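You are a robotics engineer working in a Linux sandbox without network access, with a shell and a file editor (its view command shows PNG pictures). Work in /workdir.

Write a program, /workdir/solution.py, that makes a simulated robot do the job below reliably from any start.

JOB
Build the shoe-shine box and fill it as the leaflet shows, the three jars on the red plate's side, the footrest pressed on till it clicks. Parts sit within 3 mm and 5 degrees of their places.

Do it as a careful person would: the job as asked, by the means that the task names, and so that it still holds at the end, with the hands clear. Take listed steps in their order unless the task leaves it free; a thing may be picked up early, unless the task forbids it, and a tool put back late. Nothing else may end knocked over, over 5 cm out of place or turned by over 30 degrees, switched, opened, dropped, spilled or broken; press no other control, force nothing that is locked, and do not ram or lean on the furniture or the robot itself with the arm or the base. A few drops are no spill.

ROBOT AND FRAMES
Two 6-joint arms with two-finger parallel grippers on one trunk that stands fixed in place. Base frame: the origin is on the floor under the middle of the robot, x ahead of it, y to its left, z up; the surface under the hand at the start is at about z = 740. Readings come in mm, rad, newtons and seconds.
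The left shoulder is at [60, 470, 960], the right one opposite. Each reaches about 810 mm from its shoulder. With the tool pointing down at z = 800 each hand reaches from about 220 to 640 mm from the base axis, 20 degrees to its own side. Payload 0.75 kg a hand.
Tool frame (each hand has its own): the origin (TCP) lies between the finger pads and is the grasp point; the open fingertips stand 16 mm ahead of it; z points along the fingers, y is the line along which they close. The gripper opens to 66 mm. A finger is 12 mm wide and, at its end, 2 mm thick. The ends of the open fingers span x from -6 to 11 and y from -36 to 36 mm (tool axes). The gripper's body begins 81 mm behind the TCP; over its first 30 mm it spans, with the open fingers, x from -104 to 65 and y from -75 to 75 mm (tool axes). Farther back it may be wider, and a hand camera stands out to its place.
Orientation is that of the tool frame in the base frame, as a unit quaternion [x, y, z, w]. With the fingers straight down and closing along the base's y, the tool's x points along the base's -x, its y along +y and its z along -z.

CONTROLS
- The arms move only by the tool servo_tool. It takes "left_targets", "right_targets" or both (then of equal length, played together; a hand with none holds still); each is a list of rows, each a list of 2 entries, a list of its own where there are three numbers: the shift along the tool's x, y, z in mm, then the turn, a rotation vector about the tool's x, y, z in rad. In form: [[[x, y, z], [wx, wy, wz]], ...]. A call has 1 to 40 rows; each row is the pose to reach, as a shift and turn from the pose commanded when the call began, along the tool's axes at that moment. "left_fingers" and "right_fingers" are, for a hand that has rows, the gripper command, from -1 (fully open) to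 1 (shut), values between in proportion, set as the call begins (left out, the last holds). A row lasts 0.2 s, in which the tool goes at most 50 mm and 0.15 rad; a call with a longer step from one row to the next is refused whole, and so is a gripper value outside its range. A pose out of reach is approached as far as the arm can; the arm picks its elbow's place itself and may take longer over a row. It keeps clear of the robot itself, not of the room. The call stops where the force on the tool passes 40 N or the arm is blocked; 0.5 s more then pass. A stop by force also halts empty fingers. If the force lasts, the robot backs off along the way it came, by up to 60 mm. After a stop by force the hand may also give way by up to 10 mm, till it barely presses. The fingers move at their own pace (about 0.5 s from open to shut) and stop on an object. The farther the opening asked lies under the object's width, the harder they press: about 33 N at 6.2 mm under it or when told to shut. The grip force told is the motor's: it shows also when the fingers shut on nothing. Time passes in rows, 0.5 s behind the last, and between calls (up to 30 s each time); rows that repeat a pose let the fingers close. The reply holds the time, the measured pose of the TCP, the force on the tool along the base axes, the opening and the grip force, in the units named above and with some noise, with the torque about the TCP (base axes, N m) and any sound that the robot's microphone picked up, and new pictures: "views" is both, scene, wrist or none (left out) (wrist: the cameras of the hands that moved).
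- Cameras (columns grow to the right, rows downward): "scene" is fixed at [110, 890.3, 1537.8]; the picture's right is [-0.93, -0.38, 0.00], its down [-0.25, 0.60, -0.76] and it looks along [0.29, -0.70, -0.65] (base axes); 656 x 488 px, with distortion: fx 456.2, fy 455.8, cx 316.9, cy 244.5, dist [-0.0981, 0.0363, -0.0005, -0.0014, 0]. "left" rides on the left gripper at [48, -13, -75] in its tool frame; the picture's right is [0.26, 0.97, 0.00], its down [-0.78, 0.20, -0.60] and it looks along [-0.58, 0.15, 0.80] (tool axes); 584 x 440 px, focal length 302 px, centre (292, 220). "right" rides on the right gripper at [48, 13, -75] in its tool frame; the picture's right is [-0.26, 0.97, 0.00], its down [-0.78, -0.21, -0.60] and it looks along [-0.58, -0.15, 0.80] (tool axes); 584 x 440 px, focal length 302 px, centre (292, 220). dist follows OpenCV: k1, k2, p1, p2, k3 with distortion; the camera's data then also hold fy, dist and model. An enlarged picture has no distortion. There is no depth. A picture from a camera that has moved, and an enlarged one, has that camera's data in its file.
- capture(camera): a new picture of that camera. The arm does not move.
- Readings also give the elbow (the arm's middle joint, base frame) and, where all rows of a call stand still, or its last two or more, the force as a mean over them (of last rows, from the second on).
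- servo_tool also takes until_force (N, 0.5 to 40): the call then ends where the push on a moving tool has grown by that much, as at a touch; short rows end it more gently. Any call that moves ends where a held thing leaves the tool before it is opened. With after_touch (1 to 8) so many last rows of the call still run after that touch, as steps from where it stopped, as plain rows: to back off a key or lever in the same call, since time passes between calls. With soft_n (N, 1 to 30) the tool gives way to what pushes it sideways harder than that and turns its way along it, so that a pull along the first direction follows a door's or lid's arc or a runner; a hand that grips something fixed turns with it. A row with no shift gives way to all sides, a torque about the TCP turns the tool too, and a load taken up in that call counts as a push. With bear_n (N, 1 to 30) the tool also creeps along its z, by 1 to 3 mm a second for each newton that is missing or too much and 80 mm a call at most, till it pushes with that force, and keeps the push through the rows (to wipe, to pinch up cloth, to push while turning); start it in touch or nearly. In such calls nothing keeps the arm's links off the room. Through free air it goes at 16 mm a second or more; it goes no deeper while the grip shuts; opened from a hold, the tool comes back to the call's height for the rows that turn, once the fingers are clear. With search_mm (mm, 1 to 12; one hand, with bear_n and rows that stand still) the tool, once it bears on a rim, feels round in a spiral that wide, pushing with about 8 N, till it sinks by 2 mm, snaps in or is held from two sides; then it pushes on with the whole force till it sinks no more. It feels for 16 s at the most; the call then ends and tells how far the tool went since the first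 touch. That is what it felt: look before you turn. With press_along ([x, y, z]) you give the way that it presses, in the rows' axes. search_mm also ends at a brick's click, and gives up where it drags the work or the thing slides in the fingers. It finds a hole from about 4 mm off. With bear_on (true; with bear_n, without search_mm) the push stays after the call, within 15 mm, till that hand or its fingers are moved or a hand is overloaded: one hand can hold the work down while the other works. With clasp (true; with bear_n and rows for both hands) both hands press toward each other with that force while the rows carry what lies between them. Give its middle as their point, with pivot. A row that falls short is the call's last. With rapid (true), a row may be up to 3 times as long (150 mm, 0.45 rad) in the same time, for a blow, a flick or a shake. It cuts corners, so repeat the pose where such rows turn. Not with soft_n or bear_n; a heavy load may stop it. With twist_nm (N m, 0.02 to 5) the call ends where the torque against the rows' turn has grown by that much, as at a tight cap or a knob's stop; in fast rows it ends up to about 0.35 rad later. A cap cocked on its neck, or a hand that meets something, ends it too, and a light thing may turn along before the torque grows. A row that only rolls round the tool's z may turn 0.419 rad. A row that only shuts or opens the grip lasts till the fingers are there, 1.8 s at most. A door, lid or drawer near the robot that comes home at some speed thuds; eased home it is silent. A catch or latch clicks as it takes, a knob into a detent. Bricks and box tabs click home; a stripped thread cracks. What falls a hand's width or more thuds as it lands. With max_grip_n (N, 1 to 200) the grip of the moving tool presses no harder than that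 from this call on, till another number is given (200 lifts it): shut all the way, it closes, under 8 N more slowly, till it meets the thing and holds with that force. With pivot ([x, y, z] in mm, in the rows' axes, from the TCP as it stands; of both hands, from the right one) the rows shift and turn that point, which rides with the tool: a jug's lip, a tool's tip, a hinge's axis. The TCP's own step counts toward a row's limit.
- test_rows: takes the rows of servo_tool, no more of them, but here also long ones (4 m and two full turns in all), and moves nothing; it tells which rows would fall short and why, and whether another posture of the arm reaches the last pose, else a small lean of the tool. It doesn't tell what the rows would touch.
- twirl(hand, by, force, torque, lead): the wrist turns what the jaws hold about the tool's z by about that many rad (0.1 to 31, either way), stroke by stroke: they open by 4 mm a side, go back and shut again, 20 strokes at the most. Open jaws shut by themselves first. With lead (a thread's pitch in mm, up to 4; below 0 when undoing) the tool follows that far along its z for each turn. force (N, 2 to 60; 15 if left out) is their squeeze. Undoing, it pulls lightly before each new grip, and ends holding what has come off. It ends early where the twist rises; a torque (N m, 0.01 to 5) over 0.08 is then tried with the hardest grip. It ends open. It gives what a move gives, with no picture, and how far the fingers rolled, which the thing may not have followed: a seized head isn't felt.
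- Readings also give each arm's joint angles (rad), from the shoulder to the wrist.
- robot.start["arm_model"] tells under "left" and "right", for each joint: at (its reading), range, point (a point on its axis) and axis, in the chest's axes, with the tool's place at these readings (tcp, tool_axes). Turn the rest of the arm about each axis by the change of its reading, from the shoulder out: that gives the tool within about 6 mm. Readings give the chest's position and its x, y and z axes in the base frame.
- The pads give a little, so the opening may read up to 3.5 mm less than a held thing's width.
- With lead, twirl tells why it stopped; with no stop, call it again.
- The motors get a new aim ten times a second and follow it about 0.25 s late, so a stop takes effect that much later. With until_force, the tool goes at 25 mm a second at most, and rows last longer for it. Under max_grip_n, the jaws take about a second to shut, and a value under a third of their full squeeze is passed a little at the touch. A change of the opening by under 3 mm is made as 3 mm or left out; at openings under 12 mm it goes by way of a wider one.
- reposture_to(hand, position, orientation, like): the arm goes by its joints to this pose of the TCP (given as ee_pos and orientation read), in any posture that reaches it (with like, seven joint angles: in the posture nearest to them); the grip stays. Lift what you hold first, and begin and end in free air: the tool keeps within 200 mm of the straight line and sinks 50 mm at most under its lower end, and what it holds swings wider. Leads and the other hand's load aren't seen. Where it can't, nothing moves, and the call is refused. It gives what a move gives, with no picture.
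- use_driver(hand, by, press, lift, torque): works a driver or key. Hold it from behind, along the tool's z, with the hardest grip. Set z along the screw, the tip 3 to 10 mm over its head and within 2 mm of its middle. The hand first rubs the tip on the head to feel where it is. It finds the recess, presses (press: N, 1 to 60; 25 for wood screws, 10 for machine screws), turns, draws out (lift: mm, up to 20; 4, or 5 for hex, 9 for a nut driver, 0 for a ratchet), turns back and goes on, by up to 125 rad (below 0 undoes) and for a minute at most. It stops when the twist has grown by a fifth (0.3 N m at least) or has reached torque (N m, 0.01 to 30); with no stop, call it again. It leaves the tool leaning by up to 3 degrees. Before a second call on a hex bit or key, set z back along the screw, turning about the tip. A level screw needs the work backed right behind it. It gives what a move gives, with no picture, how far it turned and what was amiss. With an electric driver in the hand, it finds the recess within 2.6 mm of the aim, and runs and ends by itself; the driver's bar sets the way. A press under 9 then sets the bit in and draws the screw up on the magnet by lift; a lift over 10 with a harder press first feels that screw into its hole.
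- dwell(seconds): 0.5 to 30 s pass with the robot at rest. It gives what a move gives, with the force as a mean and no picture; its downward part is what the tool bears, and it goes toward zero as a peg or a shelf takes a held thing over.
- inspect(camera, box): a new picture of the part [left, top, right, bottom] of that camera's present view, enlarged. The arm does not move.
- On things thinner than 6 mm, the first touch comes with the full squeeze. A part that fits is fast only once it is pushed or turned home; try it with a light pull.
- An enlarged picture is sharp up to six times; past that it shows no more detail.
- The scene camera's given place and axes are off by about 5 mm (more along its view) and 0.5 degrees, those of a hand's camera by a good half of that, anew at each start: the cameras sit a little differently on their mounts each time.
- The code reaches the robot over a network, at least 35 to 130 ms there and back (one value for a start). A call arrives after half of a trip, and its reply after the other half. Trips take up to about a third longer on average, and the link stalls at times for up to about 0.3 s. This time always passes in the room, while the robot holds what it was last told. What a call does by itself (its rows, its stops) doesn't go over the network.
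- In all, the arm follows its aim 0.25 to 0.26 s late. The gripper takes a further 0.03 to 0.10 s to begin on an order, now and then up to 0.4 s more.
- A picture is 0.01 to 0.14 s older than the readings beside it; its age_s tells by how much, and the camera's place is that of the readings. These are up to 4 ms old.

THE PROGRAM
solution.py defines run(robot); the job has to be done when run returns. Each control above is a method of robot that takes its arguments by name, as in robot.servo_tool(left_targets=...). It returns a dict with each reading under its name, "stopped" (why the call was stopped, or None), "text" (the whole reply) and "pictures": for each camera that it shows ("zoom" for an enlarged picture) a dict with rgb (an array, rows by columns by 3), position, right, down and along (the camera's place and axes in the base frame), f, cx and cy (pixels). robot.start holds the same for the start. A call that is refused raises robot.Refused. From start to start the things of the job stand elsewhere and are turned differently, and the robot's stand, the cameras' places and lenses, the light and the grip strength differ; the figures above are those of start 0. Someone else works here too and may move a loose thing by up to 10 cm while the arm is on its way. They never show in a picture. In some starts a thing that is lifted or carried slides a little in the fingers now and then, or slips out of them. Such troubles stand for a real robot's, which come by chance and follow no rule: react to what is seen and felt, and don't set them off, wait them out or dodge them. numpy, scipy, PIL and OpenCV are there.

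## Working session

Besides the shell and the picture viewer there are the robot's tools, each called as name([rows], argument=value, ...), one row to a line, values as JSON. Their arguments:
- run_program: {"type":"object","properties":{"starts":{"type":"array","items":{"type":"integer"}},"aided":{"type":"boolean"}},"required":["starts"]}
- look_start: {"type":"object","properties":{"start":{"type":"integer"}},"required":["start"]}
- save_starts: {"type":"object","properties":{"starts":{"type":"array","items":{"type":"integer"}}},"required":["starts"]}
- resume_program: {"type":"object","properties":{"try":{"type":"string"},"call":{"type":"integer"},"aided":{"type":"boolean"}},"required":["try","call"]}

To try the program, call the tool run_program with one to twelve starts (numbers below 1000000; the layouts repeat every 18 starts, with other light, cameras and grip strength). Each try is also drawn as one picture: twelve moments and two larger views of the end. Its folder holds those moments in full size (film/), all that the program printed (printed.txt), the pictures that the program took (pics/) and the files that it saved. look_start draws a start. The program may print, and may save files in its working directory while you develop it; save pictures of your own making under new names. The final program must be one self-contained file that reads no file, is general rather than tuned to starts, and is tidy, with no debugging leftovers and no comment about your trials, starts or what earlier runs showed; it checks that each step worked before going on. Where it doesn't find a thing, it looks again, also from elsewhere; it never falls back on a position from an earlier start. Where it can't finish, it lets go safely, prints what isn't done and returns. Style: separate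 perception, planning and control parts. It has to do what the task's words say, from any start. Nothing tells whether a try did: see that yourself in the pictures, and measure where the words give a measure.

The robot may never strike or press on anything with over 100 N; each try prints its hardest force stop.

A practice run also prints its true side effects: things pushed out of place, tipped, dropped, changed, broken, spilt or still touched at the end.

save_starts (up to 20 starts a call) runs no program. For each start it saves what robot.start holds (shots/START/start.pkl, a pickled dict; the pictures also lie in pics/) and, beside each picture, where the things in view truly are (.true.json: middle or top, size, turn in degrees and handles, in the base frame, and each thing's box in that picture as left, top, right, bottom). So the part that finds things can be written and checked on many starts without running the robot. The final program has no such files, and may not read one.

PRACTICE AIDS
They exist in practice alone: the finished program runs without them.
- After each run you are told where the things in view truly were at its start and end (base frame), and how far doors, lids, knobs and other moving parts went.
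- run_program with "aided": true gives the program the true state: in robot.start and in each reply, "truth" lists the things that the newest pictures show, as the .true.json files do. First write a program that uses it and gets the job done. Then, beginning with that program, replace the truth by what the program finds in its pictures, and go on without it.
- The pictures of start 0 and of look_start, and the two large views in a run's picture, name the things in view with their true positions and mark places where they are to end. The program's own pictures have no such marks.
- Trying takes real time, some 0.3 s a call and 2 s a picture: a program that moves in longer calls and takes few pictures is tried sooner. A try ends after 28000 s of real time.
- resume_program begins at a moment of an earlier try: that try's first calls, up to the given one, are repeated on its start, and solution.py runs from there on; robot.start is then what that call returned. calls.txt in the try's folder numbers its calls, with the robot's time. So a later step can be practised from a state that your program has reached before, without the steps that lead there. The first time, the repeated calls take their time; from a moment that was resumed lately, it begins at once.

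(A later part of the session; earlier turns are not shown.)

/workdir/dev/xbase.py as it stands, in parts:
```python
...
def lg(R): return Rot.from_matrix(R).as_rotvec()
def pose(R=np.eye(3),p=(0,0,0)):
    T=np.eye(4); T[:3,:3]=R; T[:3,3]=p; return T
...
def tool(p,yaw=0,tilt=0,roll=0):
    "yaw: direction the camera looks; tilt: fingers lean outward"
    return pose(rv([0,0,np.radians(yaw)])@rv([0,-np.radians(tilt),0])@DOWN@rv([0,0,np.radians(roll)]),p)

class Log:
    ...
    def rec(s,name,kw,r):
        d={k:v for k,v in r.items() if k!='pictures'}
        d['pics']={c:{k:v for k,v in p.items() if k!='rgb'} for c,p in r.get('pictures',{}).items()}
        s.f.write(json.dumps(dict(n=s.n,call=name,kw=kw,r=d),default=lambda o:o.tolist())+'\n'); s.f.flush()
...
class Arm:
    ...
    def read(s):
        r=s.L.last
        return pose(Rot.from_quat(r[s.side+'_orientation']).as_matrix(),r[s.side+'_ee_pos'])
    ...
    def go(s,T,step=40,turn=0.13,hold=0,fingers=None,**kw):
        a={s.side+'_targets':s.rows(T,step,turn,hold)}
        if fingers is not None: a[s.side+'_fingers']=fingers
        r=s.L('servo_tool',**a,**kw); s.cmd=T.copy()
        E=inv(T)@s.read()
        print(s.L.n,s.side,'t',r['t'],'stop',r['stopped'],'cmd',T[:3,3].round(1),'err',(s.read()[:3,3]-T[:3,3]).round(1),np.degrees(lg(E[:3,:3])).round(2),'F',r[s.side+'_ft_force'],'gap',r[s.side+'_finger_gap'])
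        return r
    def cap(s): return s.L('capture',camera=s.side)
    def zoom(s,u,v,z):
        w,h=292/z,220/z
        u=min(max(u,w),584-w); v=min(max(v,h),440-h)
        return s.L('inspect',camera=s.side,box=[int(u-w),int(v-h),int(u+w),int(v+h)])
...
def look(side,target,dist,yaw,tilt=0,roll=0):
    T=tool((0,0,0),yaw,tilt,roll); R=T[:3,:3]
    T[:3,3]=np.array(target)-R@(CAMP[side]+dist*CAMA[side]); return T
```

```bash
cd /workdir; python3 -c "
import json
for l in open('runs/004_start0/log.jsonl'):
    d=json.loads(l)
    if d['n'] in (1,2,3,4,23): print(d['n'],d['call'],[k for k in d['r']]); print(d['r']['text']); print(d['r']['pics'])
    if d['call']=='servo_tool': print(d['n'],d['r']['left_joint angles'], [x for x in d['r']['text'].split('\n') if not x.startswith(('left_','right_','chest','t:'))])
"; ls runs/004_start0/pics | head -30
cat > dev/mont.py <<'E'
import sys,glob
from PIL import Image, ImageDraw
def mont(files,out='/workdir/dev/v/a.png',cols=3,scale=1.0):
    ims=[Image.open(f).convert('RGB') for f in files]
    w=max(i.width for i in ims); h=max(i.height for i in ims)
    rows=(len(ims)+cols-1)//cols
    W=Image.new('RGB',(w*cols,h*rows))
    for k,(i,f) in enumerate(zip(ims,files)):
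        d=ImageDraw.Draw(i); d.rectangle([0,0,110,12],fill=(0,0,0)); d.text((2,0),f.split('/')[-1][:-4],fill=(255,255,0))
        W.paste(i,(w*(k%cols),h*(k//cols)))
    if scale!=1: W=W.resize((int(W.width*scale),int(W.height*scale)),Image.LANCZOS)
    W.save(out)
if __name__=='__main__':
    run=glob.glob(f'/workdir/runs/{int(sys.argv[1]):03d}_*')[0]
    fs=[]
    for a in sys.argv[4].split(','):
        if '-' in a:
            x,y=a.split('-'); ns=range(int(x),int(y)+1)
        else: ns=[int(a)]
        for n in ns: fs+=sorted(glob.glob(f'{run}/pics/{n:03d}_*.png'))
    mont(fs,cols=int(sys.argv[2]),scale=float(sys.argv[3]),out='/workdir/dev/v/'+(sys.argv[5] if len(sys.argv)>5 else 'a')+'.png')
E
python3 dev/mont.py 4 3 1 23-32
```

```text
1 servo_tool ['stopped', 'text', 't', 'left_ee_pos', 'left_orientation', 'left_ft_force', 'left_wrist_torque', 'left_finger_gap', 'left_grasp_force', 'left_joint angles', 'left_elbow', 'right_ee_pos', 'right_orientation', 'right_ft_force', 'right_wrist_torque', 'right_finger_gap', 'right_grasp_force', 'right_joint angles', 'right_elbow', "right joints allow a turn about the tool's z of", 'chest position', 'chest axes', 'truth', 'pics']
t: 1.6
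left_ee_pos: [335.3, 114.0, 996.1]
left_orientation: [0.001, 1.0, 0.005, -0.004]
left_ft_force: [-1.2, 1.9, -1.8]
left_wrist_torque: [-0.2, -0.11, -0.01]
left_finger_gap: 66.0
left_grasp_force: 0.0
left_joint angles: [0.913, 0.332, 0.0, 1.335, 0.0, 1.489, 0.911]
left_elbow: [154.0, 348.1, 1224.0]
right_ee_pos: [328.8, -378.8, 1049.3]
right_orientation: [-0.086, 0.996, 0.001, -0.004]
right_ft_force: [6.5, 3.1, 3.6]
right_wrist_torque: [-0.05, 0.25, -0.03]
right_finger_gap: 66.0
right_grasp_force: 0.1
right_joint angles: [0.325, -0.241, 0.0, 1.868, 0.003, 1.525, 0.154]
right_elbow: [47.1, -474.0, 1266.0]
right joints allow a turn about the tool's z of: [2.793, -3.142]
chest position: [-0.1, -0.1, 960.0]
chest axes: [[1.0, 0.0, 0.0], [0.0, 1.0, 0.0], [0.0, 0.0, 1.0]]
{}
1 [0.913, 0.332, 0.0, 1.335, 0.0, 1.489, 0.911] ["right joints allow a turn about the tool's z of: [2.793, -3.142]"]
2 servo_tool ['stopped', 'text', 't', 'left_ee_pos', 'left_orientation', 'left_ft_force', 'left_wrist_torque', 'left_finger_gap', 'left_grasp_force', 'left_joint angles', 'left_elbow', 'left hand out of reach, approached as far as the arm can', 'right_ee_pos', 'right_orientation', 'right_ft_force', 'right_wrist_torque', 'right_finger_gap', 'right_grasp_force', 'right_joint angles', 'right_elbow', "left joints allow a turn about the tool's z of", 'chest position', 'chest axes', 'truth', 'pics']
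t: 2.8
left_ee_pos: [383.8, 61.6, 997.9]
left_orientation: [0.001, 0.989, -0.002, -0.149]
left_ft_force: [-8.5, 8.2, -2.9]
left_wrist_torque: [-0.06, -0.12, 0.05]
left_finger_gap: 66.0
left_grasp_force: 0.1
left_joint angles: [0.817, 0.913, 0.0, 0.346, 0.251, 2.075, 0.916]
left_elbow: [247.0, 270.0, 1097.2]
left hand out of reach, approached as far as the arm can: row 3 (row 3: the arm is stretched; short by 4.0 mm and 0.017 rad)
right_ee_pos: [328.7, -379.0, 1049.2]
right_orientation: [-0.086, 0.996, 0.001, -0.004]
right_ft_force: [6.5, 3.0, 3.5]
right_wrist_torque: [-0.03, 0.21, -0.03]
right_finger_gap: 66.0
right_grasp_force: 0.0
right_joint angles: [0.325, -0.243, 0.0, 1.869, 0.003, 1.524, 0.152]
right_elbow: [47.1, -474.0, 1266.0]
left joints allow a turn about the tool's z of: [4.014, -2.094]
chest position: [-0.1, -0.1, 960.0]
chest axes: [[1.0, 0.0, 0.0], [0.0, 1.0, 0.0], [0.0, 0.0, 1.0]]
{}
2 [0.817, 0.913, 0.0, 0.346, 0.251, 2.075, 0.916] ['left hand out of reach, approached as far as the arm can: row 3 (row 3: the arm is stretched; short by 4.0 mm and 0.017 rad)', "left joints allow a turn about the tool's z of: [4.014, -2.094]"]
3 capture ['stopped', 'text', 'taken', 'truth', 'pics']
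taken
{'left': {'position': [359.9, 49.3, 1081.9], 'right': [-0.2442, 0.9665, 0.0777], 'down': [0.9187, 0.2051, 0.3374], 'along': [0.3101, 0.1537, -0.9381], 'f': 302.1, 'cx': 292.0, 'cy': 220.0, 'age_s': 0.03}}
4 servo_tool ['stopped', 'text', 't', 'left_ee_pos', 'left_orientation', 'left_ft_force', 'left_wrist_torque', 'left_finger_gap', 'left_grasp_force', 'left_joint angles', 'left_elbow', 'right_ee_pos', 'right_orientation', 'right_ft_force', 'right_wrist_torque', 'right_finger_gap', 'right_grasp_force', 'right_joint angles', 'right_elbow', "left joints allow a turn about the tool's z of", 'chest position', 'chest axes', 'truth', 'pics']
t: 4.6
left_ee_pos: [375.2, 91.9, 977.4]
left_orientation: [0.246, 0.952, 0.079, -0.162]
left_ft_force: [14.4, -15.4, 4.1]
left_wrist_torque: [0.16, 0.19, -0.05]
left_finger_gap: 66.0
left_grasp_force: 0.1
left_joint angles: [0.855, 0.871, 0.0, 0.511, 0.061, 2.119, 0.37]
left_elbow: [235.8, 268.0, 1108.1]
right_ee_pos: [328.5, -379.2, 1049.0]
right_orientation: [-0.086, 0.996, 0.001, -0.004]
right_ft_force: [7.2, 2.6, 3.1]
right_wrist_torque: [-0.03, 0.2, -0.03]
right_finger_gap: 66.0
right_grasp_force: 0.2
right_joint angles: [0.325, -0.243, 0.0, 1.869, 0.003, 1.524, 0.152]
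right_elbow: [45.9, -475.0, 1266.1]
left joints allow a turn about the tool's z of: [3.316, -2.618]
chest position: [-0.1, -0.1, 960.0]
chest axes: [[1.0, 0.0, 0.0], [0.0, 1.0, 0.0], [0.0, 0.0, 1.0]]
{}
4 [0.855, 0.871, 0.0, 0.511, 0.061, 2.119, 0.37] ["left joints allow a turn about the tool's z of: [3.316, -2.618]"]
6 [0.894, 0.737, 0.0, 0.768, -0.169, 2.023, -0.171] ["left joints allow a turn about the tool's z of: [2.793, -3.142]"]
8 [0.991, 0.199, 0.0, 1.747, -0.113, 1.15, 0.511] ["left joints allow a turn about the tool's z of: [3.491, -2.443]"]
10 [1.161, 0.056, 0.0, 2.278, -0.625, 0.572, 1.117] ["left joints allow a turn about the tool's z of: [4.189, -1.92]"]
12 [0.813, 0.072, 0.0, 1.868, -0.103, 1.107, -0.195] ["left joints allow a turn about the tool's z of: [2.793, -3.142]"]
14 [0.623, 0.14, 0.0, 1.747, -0.079, 1.148, -0.923] ["left joints allow a turn about the tool's z of: [2.094, -3.84]"]
16 [0.913, 0.56, 0.0, 1.028, -0.363, 1.82, -0.675] ["left joints allow a turn about the tool's z of: [2.269, -3.665]"]
18 [0.862, 0.838, 0.0, 0.504, 0.056, 2.126, 0.367] ["left joints allow a turn about the tool's z of: [3.316, -2.618]"]
20 [0.815, 0.949, 0.0, 0.276, 0.262, 2.117, 0.918] ["left joints allow a turn about the tool's z of: [4.014, -2.094]"]
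22 [0.62, 0.487, 0.0, 1.356, -0.4, 0.899, 0.799] ["left joints allow a turn about the tool's z of: [3.84, -2.269]"]
23 capture ['stopped', 'text', 'taken', 'truth', 'pics']
taken
{'left': {'position': [473.7, 179.7, 983.8], 'right': [-0.2189, 0.9692, -0.1133], 'down': [0.3673, 0.1894, 0.9107], 'along': [0.9041, 0.1577, -0.3973], 'f': 302.1, 'cx': 292.0, 'cy': 220.0, 'age_s': 0.034}}
33 [0.152, 0.208, 0.0, 1.401, 0.073, 1.948, 0.166] ["left joints allow a turn about the tool's z of: [3.142, -2.793]"]
36 [0.354, 0.136, 0.0, 1.888, -0.258, 1.304, -0.578] ["left joints allow a turn about the tool's z of: [2.443, -3.491]"]
39 [-0.122, -0.115, 0.0, 1.95, -0.248, 1.194, -1.602] ["left joints allow a turn about the tool's z of: [1.396, -4.538]"]
42 [0.656, 0.143, 0.0, 1.714, -0.079, 1.183, 1.726] ["left joints allow a turn about the tool's z of: [4.712, -1.222]"]
45 [0.138, 0.002, 0.0, 1.89, -0.007, 1.147, 1.36] ["left joints allow a turn about the tool's z of: [4.363, -1.571]"]
000_left.json
000_left.png
000_right.json
000_right.png
000_scene.json
000_scene.png
003_left.json
003_left.png
005_left.json
005_left.png
008_left.json
008_left.png
010_left.json
010_left.png
012_left.json
012_left.png
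015_left.json
015_left.png
017_left.json
017_left.png
019_left.json
019_left.png
022_left.json
022_left.png
024_left.json
024_left.png
026_left.json
026_left.png
027_zoom.json
027_zoom.png
```

View /workdir/dev/v/a.png

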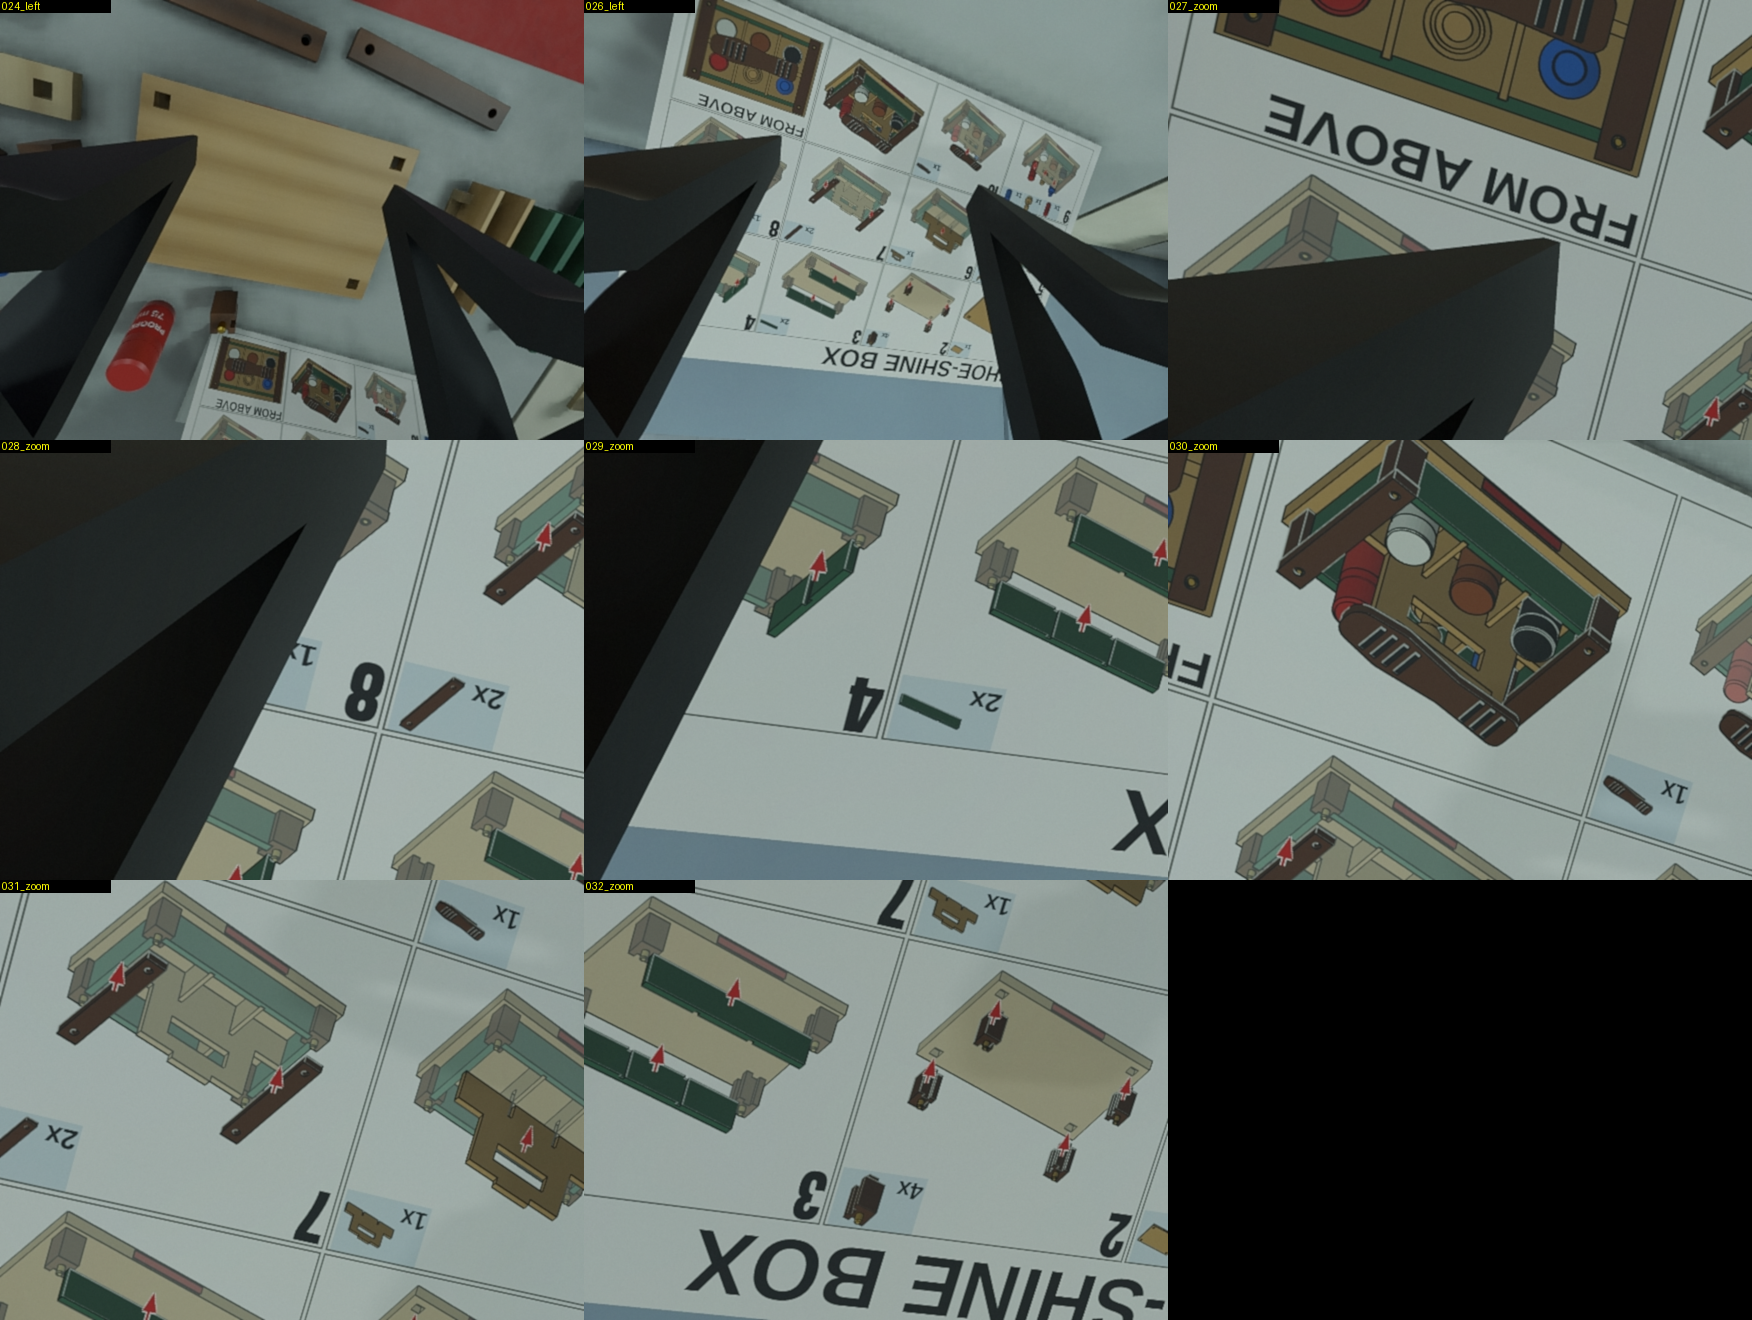

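```bash
cd /workdir; ls runs/004_start0/pics/*.png | tail -14; python3 dev/mont.py 4 3 1 37-60
```

```text
runs/004_start0/pics/032_zoom.png
runs/004_start0/pics/033_zoom.png
runs/004_start0/pics/034_zoom.png
runs/004_start0/pics/035_zoom.png
runs/004_start0/pics/038_left.png
runs/004_start0/pics/039_zoom.png
runs/004_start0/pics/041_left.png
runs/004_start0/pics/042_zoom.png
runs/004_start0/pics/044_left.png
runs/004_start0/pics/045_zoom.png
runs/004_start0/pics/048_left.png
runs/004_start0/pics/049_zoom.png
runs/004_start0/pics/051_left.png
runs/004_start0/pics/052_zoom.png
```

View /workdir/dev/v/a.png

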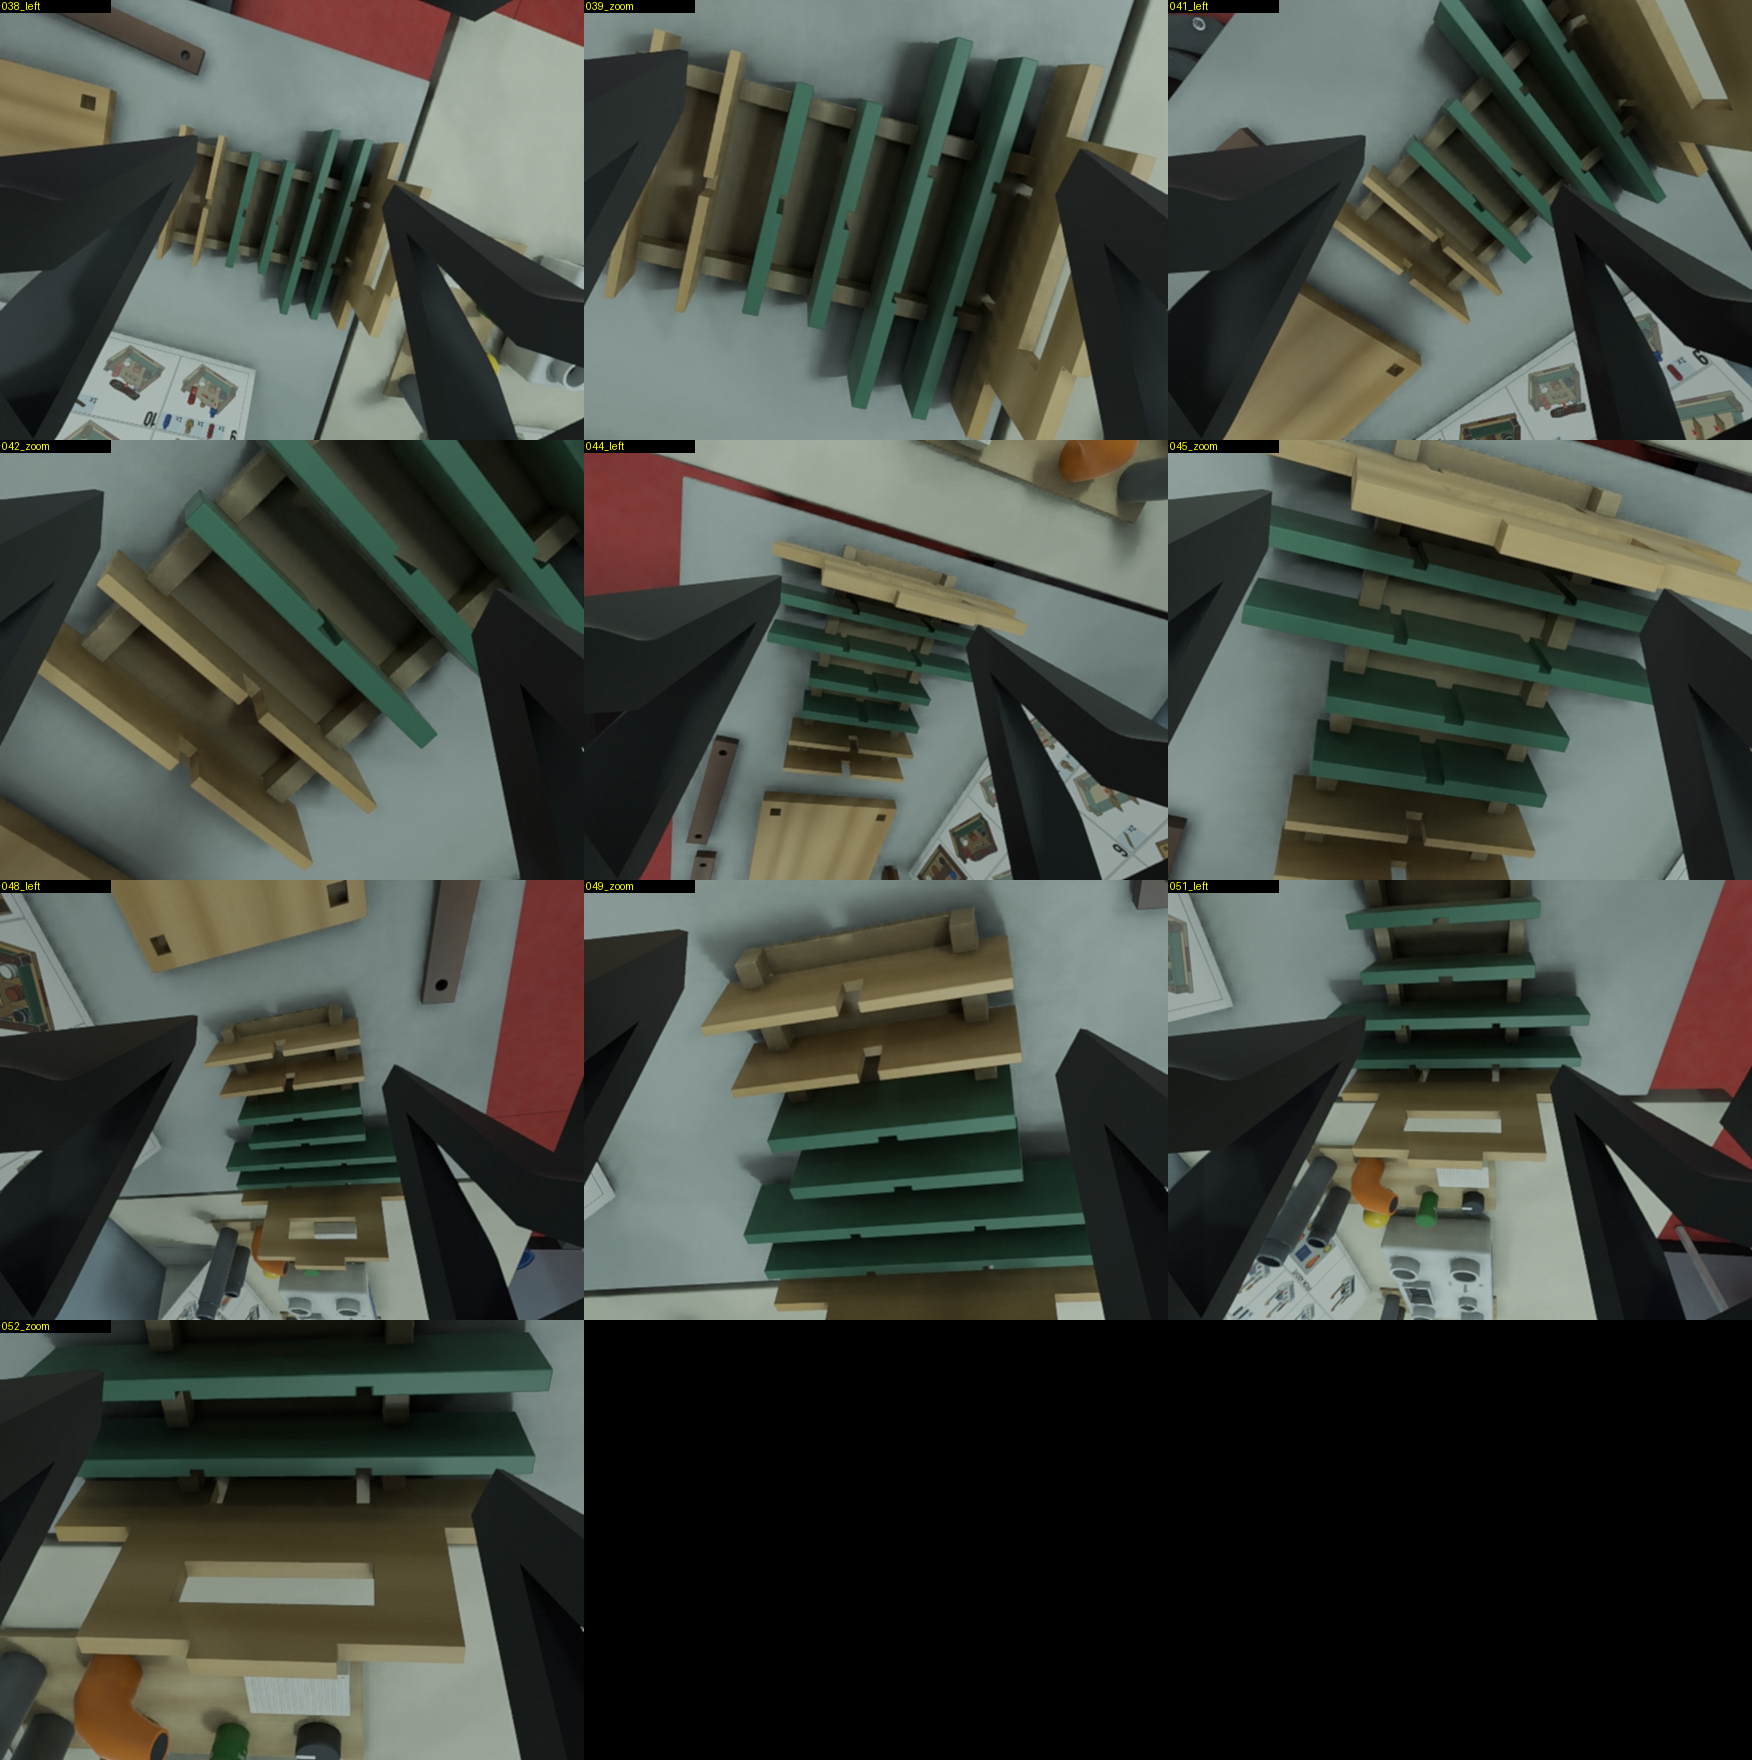

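```bash
cd /workdir; cat >> dev/xbase.py <<'E'

SH={'left':np.array([60,470,960.]),'right':np.array([60,-470,960.])}
SG={'left':-1,'right':1}
UA=np.hypot(60,300); UOFF=np.arctan2(60,300)
def rx(a): c,s=np.cos(a),np.sin(a); return np.array([[1,0,0],[0,c,-s],[0,s,c]])
def ry(a): c,s=np.cos(a),np.sin(a); return np.array([[c,0,s],[0,1,0],[-s,0,c]])
def rz(a): c,s=np.cos(a),np.sin(a); return np.array([[c,-s,0],[s,c,0],[0,0,1]])
TOOL=np.array([[0,0,1],[0,1,0],[-1,0,0.]])
def fk(side,q,full=False):
    g=SG[side]; R0=rz(g*q[0]); R1=R0@ry(q[1]); e=SH[side]+R1@[60,0,300]
    R2=R1@ry(q[2]-np.pi/2); w=e+R2@[300,0,0]; R3=R2@rx(g*q[3]); R4=R3@ry(q[4]); R5=R4@rx(g*q[5])
    T=pose(R5@TOOL,w+R4@[200,0,0])
    if full: return T,np.array([SH[side],SH[side],e,w,w,w]),np.array([[0,0,g],R0[:,1],R0[:,1],g*R2[:,0],R3[:,1],g*R4[:,0]])
    return T
QLO=np.array([-3.054,-1.815,0.035,-3.054,-1.8326,-3.054]); QHI=np.array([3.054,1.2217,3.1067,3.054,2.199,3.054])
def ik(side,T,flip=1):
    g=SG[side]; w=T[:3,3]-200*T[:3,2]-SH[side]; q0=g*np.arctan2(w[1],w[0]); r=np.hypot(w[0],w[1]); d=np.hypot(r,w[2])
    if d>UA+300-1e-6: return None
    a=np.arccos((UA**2+d*d-300**2)/(2*UA*d)); b=np.arccos((UA**2+300**2-d*d)/(2*UA*300))
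    q1=np.arctan2(r,w[2])-a-UOFF; q2=np.pi-b+UOFF
    M=(rz(g*q0)@ry(q1+q2-np.pi/2)).T@T[:3,:3]@TOOL.T
    q4=flip*np.arccos(np.clip(M[0,0],-1,1))
    q3=g*np.arctan2(flip*M[1,0],-flip*M[2,0]); q5=g*np.arctan2(flip*M[0,1],flip*M[0,2])
    return np.array([q0,q1,q2,q3,q4,q5])
def ok(side,T,m=0.08):
    q=ik(side,T)
    return q is not None and q[2]>0.45 and np.all(q>QLO+m) and np.all(q<QHI-m) and q[4]>0.25
E
python3 - <<'E'
import re
s=open('/workdir/dev/xbase.py').read()
s=s.replace("""        d['pics']=""","""        for c,p in r.get('pictures',{}).items(): cv2.imwrite(f'p{s.n:04d}_{c}.png',p['rgb'][:,:,::-1],[cv2.IMWRITE_PNG_COMPRESSION,1])
        d['pics']=""")
s=s.replace("""        a={s.side+'_targets'""","""        if not ok(s.side,T): print('UNREACHABLE',T[:3,3].round(),ik(s.side,T)); return None
        a={s.side+'_targets'""")
open('/workdir/dev/xbase.py','w').write(s)
exec(s)
for l in open('/workdir/runs/004_start0/log.jsonl'):
    d=json.loads(l); r=d['r']
    if d['call'] in('servo_tool','start') and d['n']<12:
        for side in ('left','right'):
            q=np.delete(r[side+'_joint angles'],2); T=pose(Rot.from_quat(r[side+'_orientation']).as_matrix(),r[side+'_ee_pos'])
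            F=fk(side,q); print(side,(F[:3,3]-T[:3,3]).round(1),np.degrees(lg(F[:3,:3].T@T[:3,:3])).round(2),(ik(side,T)-q).round(3))
E
```

```text
left [-0.3 -0.6 -0.7] [ 0.12 -0.14 -0.1 ] [-0.001 -0.004  0.003 -0.001 -0.003  0.001]
right [ 0.2 -0.2 -0.1] [-0.04  0.   -0.  ] [ 0.    -0.    -0.     0.001 -0.     0.   ]
left [-0.  -0.3 -0.8] [ 0.08 -0.05  0.  ] [-0.001 -0.002  0.     0.     0.    -0.001]
right [ 0.2  0.1 -0.5] [-0.07 -0.17 -0.08] [-0.001 -0.003  0.001  0.001 -0.001 -0.002]
left [ 0.2 -0.3 -1. ] [ 0.02 -0.03  0.03] [-0.    -0.002  0.001 -0.     0.001 -0.   ]
right [ 0.2  0.2 -0.1] [-0.06 -0.06  0.03] [-0.001 -0.001  0.001  0.001 -0.001 -0.001]
left [ 0.1 -0.3 -0.7] [ 0.05 -0.06 -0.09] [-0.    -0.004  0.004  0.    -0.002  0.001]
right [0.4 0.4 0.1] [-0.06 -0.06  0.03] [-0.002 -0.002  0.002  0.001 -0.001 -0.001]
left [-0.  -0.  -0.9] [-0.04 -0.1  -0.13] [ 0.    -0.002 -0.    -0.001  0.     0.002]
right [ 0.2 -0.2 -0.4] [ 0.04 -0.16  0.03] [ 0.002 -0.002  0.001 -0.001 -0.001  0.002]
left [ 0.5 -0.6 -0.2] [-0.05  0.03  0.07] [ 0.    -0.002  0.002 -0.001  0.001 -0.001]
right [ 0.3 -0.4 -0. ] [ 0.05 -0.1   0.03] [ 0.002 -0.002  0.002 -0.001 -0.001  0.003]
left [ 0.5 -0.8 -0.2] [-0.01 -0.05 -0.12] [ 0.001 -0.003  0.004 -0.002 -0.001  0.005]
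right [ 0.4 -0.3 -0.6] [ 0.05 -0.1   0.03] [ 0.002 -0.002 -0.    -0.001  0.001  0.003]
```

```bash
cd /workdir; cat > dev/e2.py <<'E'
def view(a,tgt,dist,yaw,tilt,zs=(1,),roll=0,up=0):
    T=look(a.side,tgt,dist,yaw,tilt,roll)
    if T[2,3]<872: print('LOW',T[:3,3]); return
    if a.go(T,hold=1) is None: return
    for z in zs:
        if z==1: a.cap()
        else: a.zoom(292,220,z)
def run(robot):
    L=Log(robot); l=Arm(L,'left'); r=Arm(L,'right')
    l.go(tool((330,330,1050),-10),hold=1)
    # lying post (488,-88), standing post (534,-68)
    for yaw,tilt,dist in [(40,-15,240),(0,0,250),(70,0,260),(100,0,270),(40,15,280),(-20,-10,270)]:
        view(r,(500,-82,765),dist,yaw,tilt,(1,3))
    for yaw,tilt,dist in [(0,-25,260),(40,-10,260),(-60,-10,260)]:
        view(r,(531,-331,790),dist,yaw,tilt,(1,4))
    # footrest, holder
    for yaw,tilt,dist in [(0,-30,300),(60,-20,300),(-70,-20,300),(0,5,330)]:
        view(r,(350,-200,750),dist,yaw,tilt,(1,))
    r.go(tool((330,-300,1050),10),hold=1)
    # rails, floor
    for yaw,tilt,dist in [(0,-30,260),(-60,-10,260)]:
        view(l,(278,281,750),dist,yaw,tilt,(1,2))
    for yaw,tilt,dist in [(0,-30,200),(-60,0,230)]:
        view(l,(425,275,760),dist,yaw,tilt,(1,5))
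    # gripper portraits
    l.go(tool((380,150,1000),-90,75),hold=1)
    for yaw,f in [(0,-1),(0,0),(90,0),(90,1),(135,1)]:
        r.go(tool((360,-110,1060),yaw,0),hold=3,fingers=f); l.cap(); r.cap()
E
cat dev/xbase.py dev/e2.py > solution.py
cat > dev/mont.py <<'E'
import sys,glob
from PIL import Image, ImageDraw
def mont(files,out='/workdir/dev/v/a.png',cols=3,scale=1.0,gain=1.0):
    ims=[Image.open(f).convert('RGB') for f in files]
    w=max(i.width for i in ims); h=max(i.height for i in ims)
    rows=(len(ims)+cols-1)//cols
    W=Image.new('RGB',(w*cols,h*rows))
    for k,(i,f) in enumerate(zip(ims,files)):
        if gain!=1: i=i.point(lambda v:int(255*(v/255)**(1/gain)))
        d=ImageDraw.Draw(i); n=f.split('/')[-1][:-4]; d.rectangle([0,0,7*len(n),12],fill=(0,0,0)); d.text((2,0),n,fill=(255,255,0))
        W.paste(i,(w*(k%cols),h*(k//cols)))
    if scale!=1: W=W.resize((int(W.width*scale),int(W.height*scale)),Image.LANCZOS)
    W.save(out)
if __name__=='__main__':
    run=glob.glob(f'/workdir/runs/{int(sys.argv[1]):03d}_*')[0]
    fs=[]
    for a in sys.argv[4].split(','):
        if '-' in a:
            x,y=a.split('-'); ns=range(int(x),int(y)+1)
        else: ns=[int(a)]
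        for n in ns: fs+=sorted(glob.glob(f'{run}/p{n:04d}_*.png'))
    mont(fs,cols=int(sys.argv[2]),scale=float(sys.argv[3]),out='/workdir/dev/v/'+(sys.argv[5] if len(sys.argv)>5 else 'a')+'.png',gain=float(sys.argv[6]) if len(sys.argv)>6 else 1)
E
```

```text
(no output)
```

run_program(starts=[12], aided=true)

```text
start 12: the program ran to its end; ended at 57 s after 56 calls; force stops 0; side effects: none; picture: runs/005_start12/film.png
truly, at the start (base frame, mm): box floor middle [484.0, 142.0, 750.0], turned 81.0 degrees; long green panel middle [438.0, 560.0, 769.0], turned 5.0 degrees; short green panel middle [445.0, 480.0, 769.0], turned 5.0 degrees; slotted divider middle [452.0, 401.0, 769.0], turned 5.0 degrees; brown rail middle [278.0, 281.0, 746.0], turned 2.0 degrees; long green panel middle [442.0, 520.0, 769.0], turned 5.0 degrees; short green panel middle [449.0, 440.0, 769.0], turned 5.0 degrees; slotted divider middle [456.0, 361.0, 769.0], turned 5.0 degrees; brown rail middle [272.0, 48.0, 746.0], turned -1.0 degrees; handle board middle [434.0, 600.0, 813.0], turned 5.0 degrees; corner post middle [488.0, -88.0, 754.0], turned 64.0 degrees; corner post middle [682.0, -104.0, 775.0], turned -47.0 degrees; corner post middle [534.0, -68.0, 775.0], turned 144.0 degrees; corner post middle [531.0, -331.0, 775.0], turned 99.0 degrees; black cream jar middle [413.0, -357.0, 771.0], turned 54.0 degrees; brown cream jar middle [597.0, -217.0, 771.0], turned 178.0 degrees
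truly, at the end (base frame, mm): box floor middle [484.0, 142.0, 750.0], turned 81.0 degrees; long green panel middle [438.0, 560.0, 769.0], turned 5.0 degrees; short green panel middle [445.0, 480.0, 769.0], turned 5.0 degrees; slotted divider middle [452.0, 401.0, 769.0], turned 5.0 degrees; brown rail middle [278.0, 281.0, 746.0], turned 2.0 degrees; long green panel middle [442.0, 520.0, 769.0], turned 5.0 degrees; short green panel middle [449.0, 440.0, 769.0], turned 5.0 degrees; slotted divider middle [456.0, 361.0, 769.0], turned 5.0 degrees; brown rail middle [272.0, 48.0, 746.0], turned -1.0 degrees; handle board middle [434.0, 600.0, 813.0], turned 5.0 degrees; corner post middle [488.0, -88.0, 754.0], turned 64.0 degrees; corner post middle [682.0, -104.0, 775.0], turned -47.0 degrees; corner post middle [534.0, -68.0, 775.0], turned 144.0 degrees; corner post middle [531.0, -331.0, 775.0], turned 99.0 degrees; black cream jar middle [413.0, -357.0, 771.0], turned 54.0 degrees; brown cream jar middle [597.0, -217.0, 771.0], turned 178.0 degrees
.5 890.5] err [  0.9  -2.4 -16.1] [ 1.26  1.26 -0.11] F [11.9, 12.7, 0.3] gap 65.9
8 right t 8.7 stop None cmd [ 439.7 -168.6  898.5] err [ -0.6   0.9 -11.9] [-0.7   1.19  0.04] F [6.0, 6.5, -1.9] gap 65.9
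11 right t 10.7 stop None cmd [ 490.6 -193.1  906.5] err [-0.7 -0.3  2.4] [ 0.2  -0.47  0.1 ] F [-11.1, -6.9, -2.4] gap 65.9
14 right t 13.4 stop None cmd [ 367.  -154.3  880.1] err [  1.7  -0.7 -10. ] [-0.02  1.3   0.07] F [7.4, 7.1, -1.9] gap 65.9
UNREACHABLE [433. -27. 923.] None
17 right t 15.9 stop None cmd [ 495.  -304.   954.1] err [0.1 1.9 1.1] [-0.32 -0.18 -0.66] F [-15.0, -4.0, -3.2] gap 65.9
20 right t 18.1 stop None cmd [ 454.4 -360.   939.2] err [ 0.1  2.7 -9.1] [-1.16  0.93 -0.18] F [11.1, 5.0, 0.9] gap 65.9
23 right t 21.9 stop None cmd [ 515.8 -250.5  939.2] err [-1.7 -1.5  2. ] [-0.05  0.49  0.13] F [-7.5, -4.1, 0.2] gap 65.9
26 right t 24.6 stop None cmd [ 324.5 -166.8  956. ] err [ 2.7  1.5 -9.7] [0.43 0.49 1.06] F [9.8, 7.2, -0.7] gap 65.9
28 right t 27.3 stop None cmd [ 290.8 -236.2  948.4] err [ 2.2  0.5 -5.3] [-0.22  0.96  0.57] F [7.0, 6.4, 0.4] gap 65.9
30 right t 31.7 stop None cmd [ 360.4 -131.4  948.4] err [ 1.4 -1.  -9.2] [ 1.13 -0.28  0.19] F [9.0, 6.5, 1.2] gap 65.9
32 right t 34.6 stop None cmd [ 191.6 -162.2  926.5] err [ 2.2  0.5 -5.2] [0.82 0.07 0.42] F [4.0, 7.7, -0.1] gap 65.9
34 right t 36.6 stop None cmd [ 330. -300. 1050.] err [-1.5 -2.6 -4.5] [0.08 0.35 0.13] F [-2.9, -2.1, -5.3] gap 65.9
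35 left t 38.4 stop None cmd [256.4 254.  916.6] err [ 3.3 -0.2  6.2] [ 0.41 -0.93  0.23] F [1.7, -0.2, 2.5] gap 65.9
38 left t 41.1 stop None cmd [215.9 334.4 899.2] err [ 1.3 -0.  -0.2] [ 0.03  0.08 -0.54] F [5.2, -4.0, -0.6] gap 65.9
LOW [409.32988778 257.2        867.65856948]
LOW [363.22871045 337.15101195 869.46      ]
41 left t 44.5 stop None cmd [ 380.  150. 1000.] err [-2.8  0.8  2.6] [-0.01 -0.18  0.11] F [-6.7, 1.7, 1.2] gap 65.9
42 right t 46.7 stop None cmd [ 360. -110. 1060.] err [-0.9 -1.8  1.9] [-0.23 -0.11 -0.23] F [-8.8, -9.8, -6.5] gap 65.9
45 right t 48.4 stop None cmd [ 360. -110. 1060.] err [-0.8 -1.7  2. ] [-0.23 -0.23 -0.23] F [-4.0, -4.6, -2.1] gap 33.1
48 right t 52.4 stop None cmd [ 360. -110. 1060.] err [-0.8 -1.   2.5] [ 0.16 -0.32  0.32] F [-6.8, -8.2, -4.9] gap 33.1
51 right t 54.1 stop None cmd [ 360. -110. 1060.] err [-0.8 -0.8  2.5] [ 0.16 -0.32  0.08] F [-2.4, -3.4, -1.4] gap 0.0
54 right t 56.9 stop None cmd [ 360. -110. 1060.] err [-0.8 -0.8  2.4] [0.26 0.02 0.18] F [-1.0, -0.9, -0.7] gap 0.0
```

```bash
cd /workdir; python3 dev/mont.py 5 3 1 4,7,10,13,16,19,22,25,27 a 1.3; python3 dev/mont.py 5 3 1 29,31,33,37,40,43,46,49,55 b 1.4
```

```text
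(no output)
```

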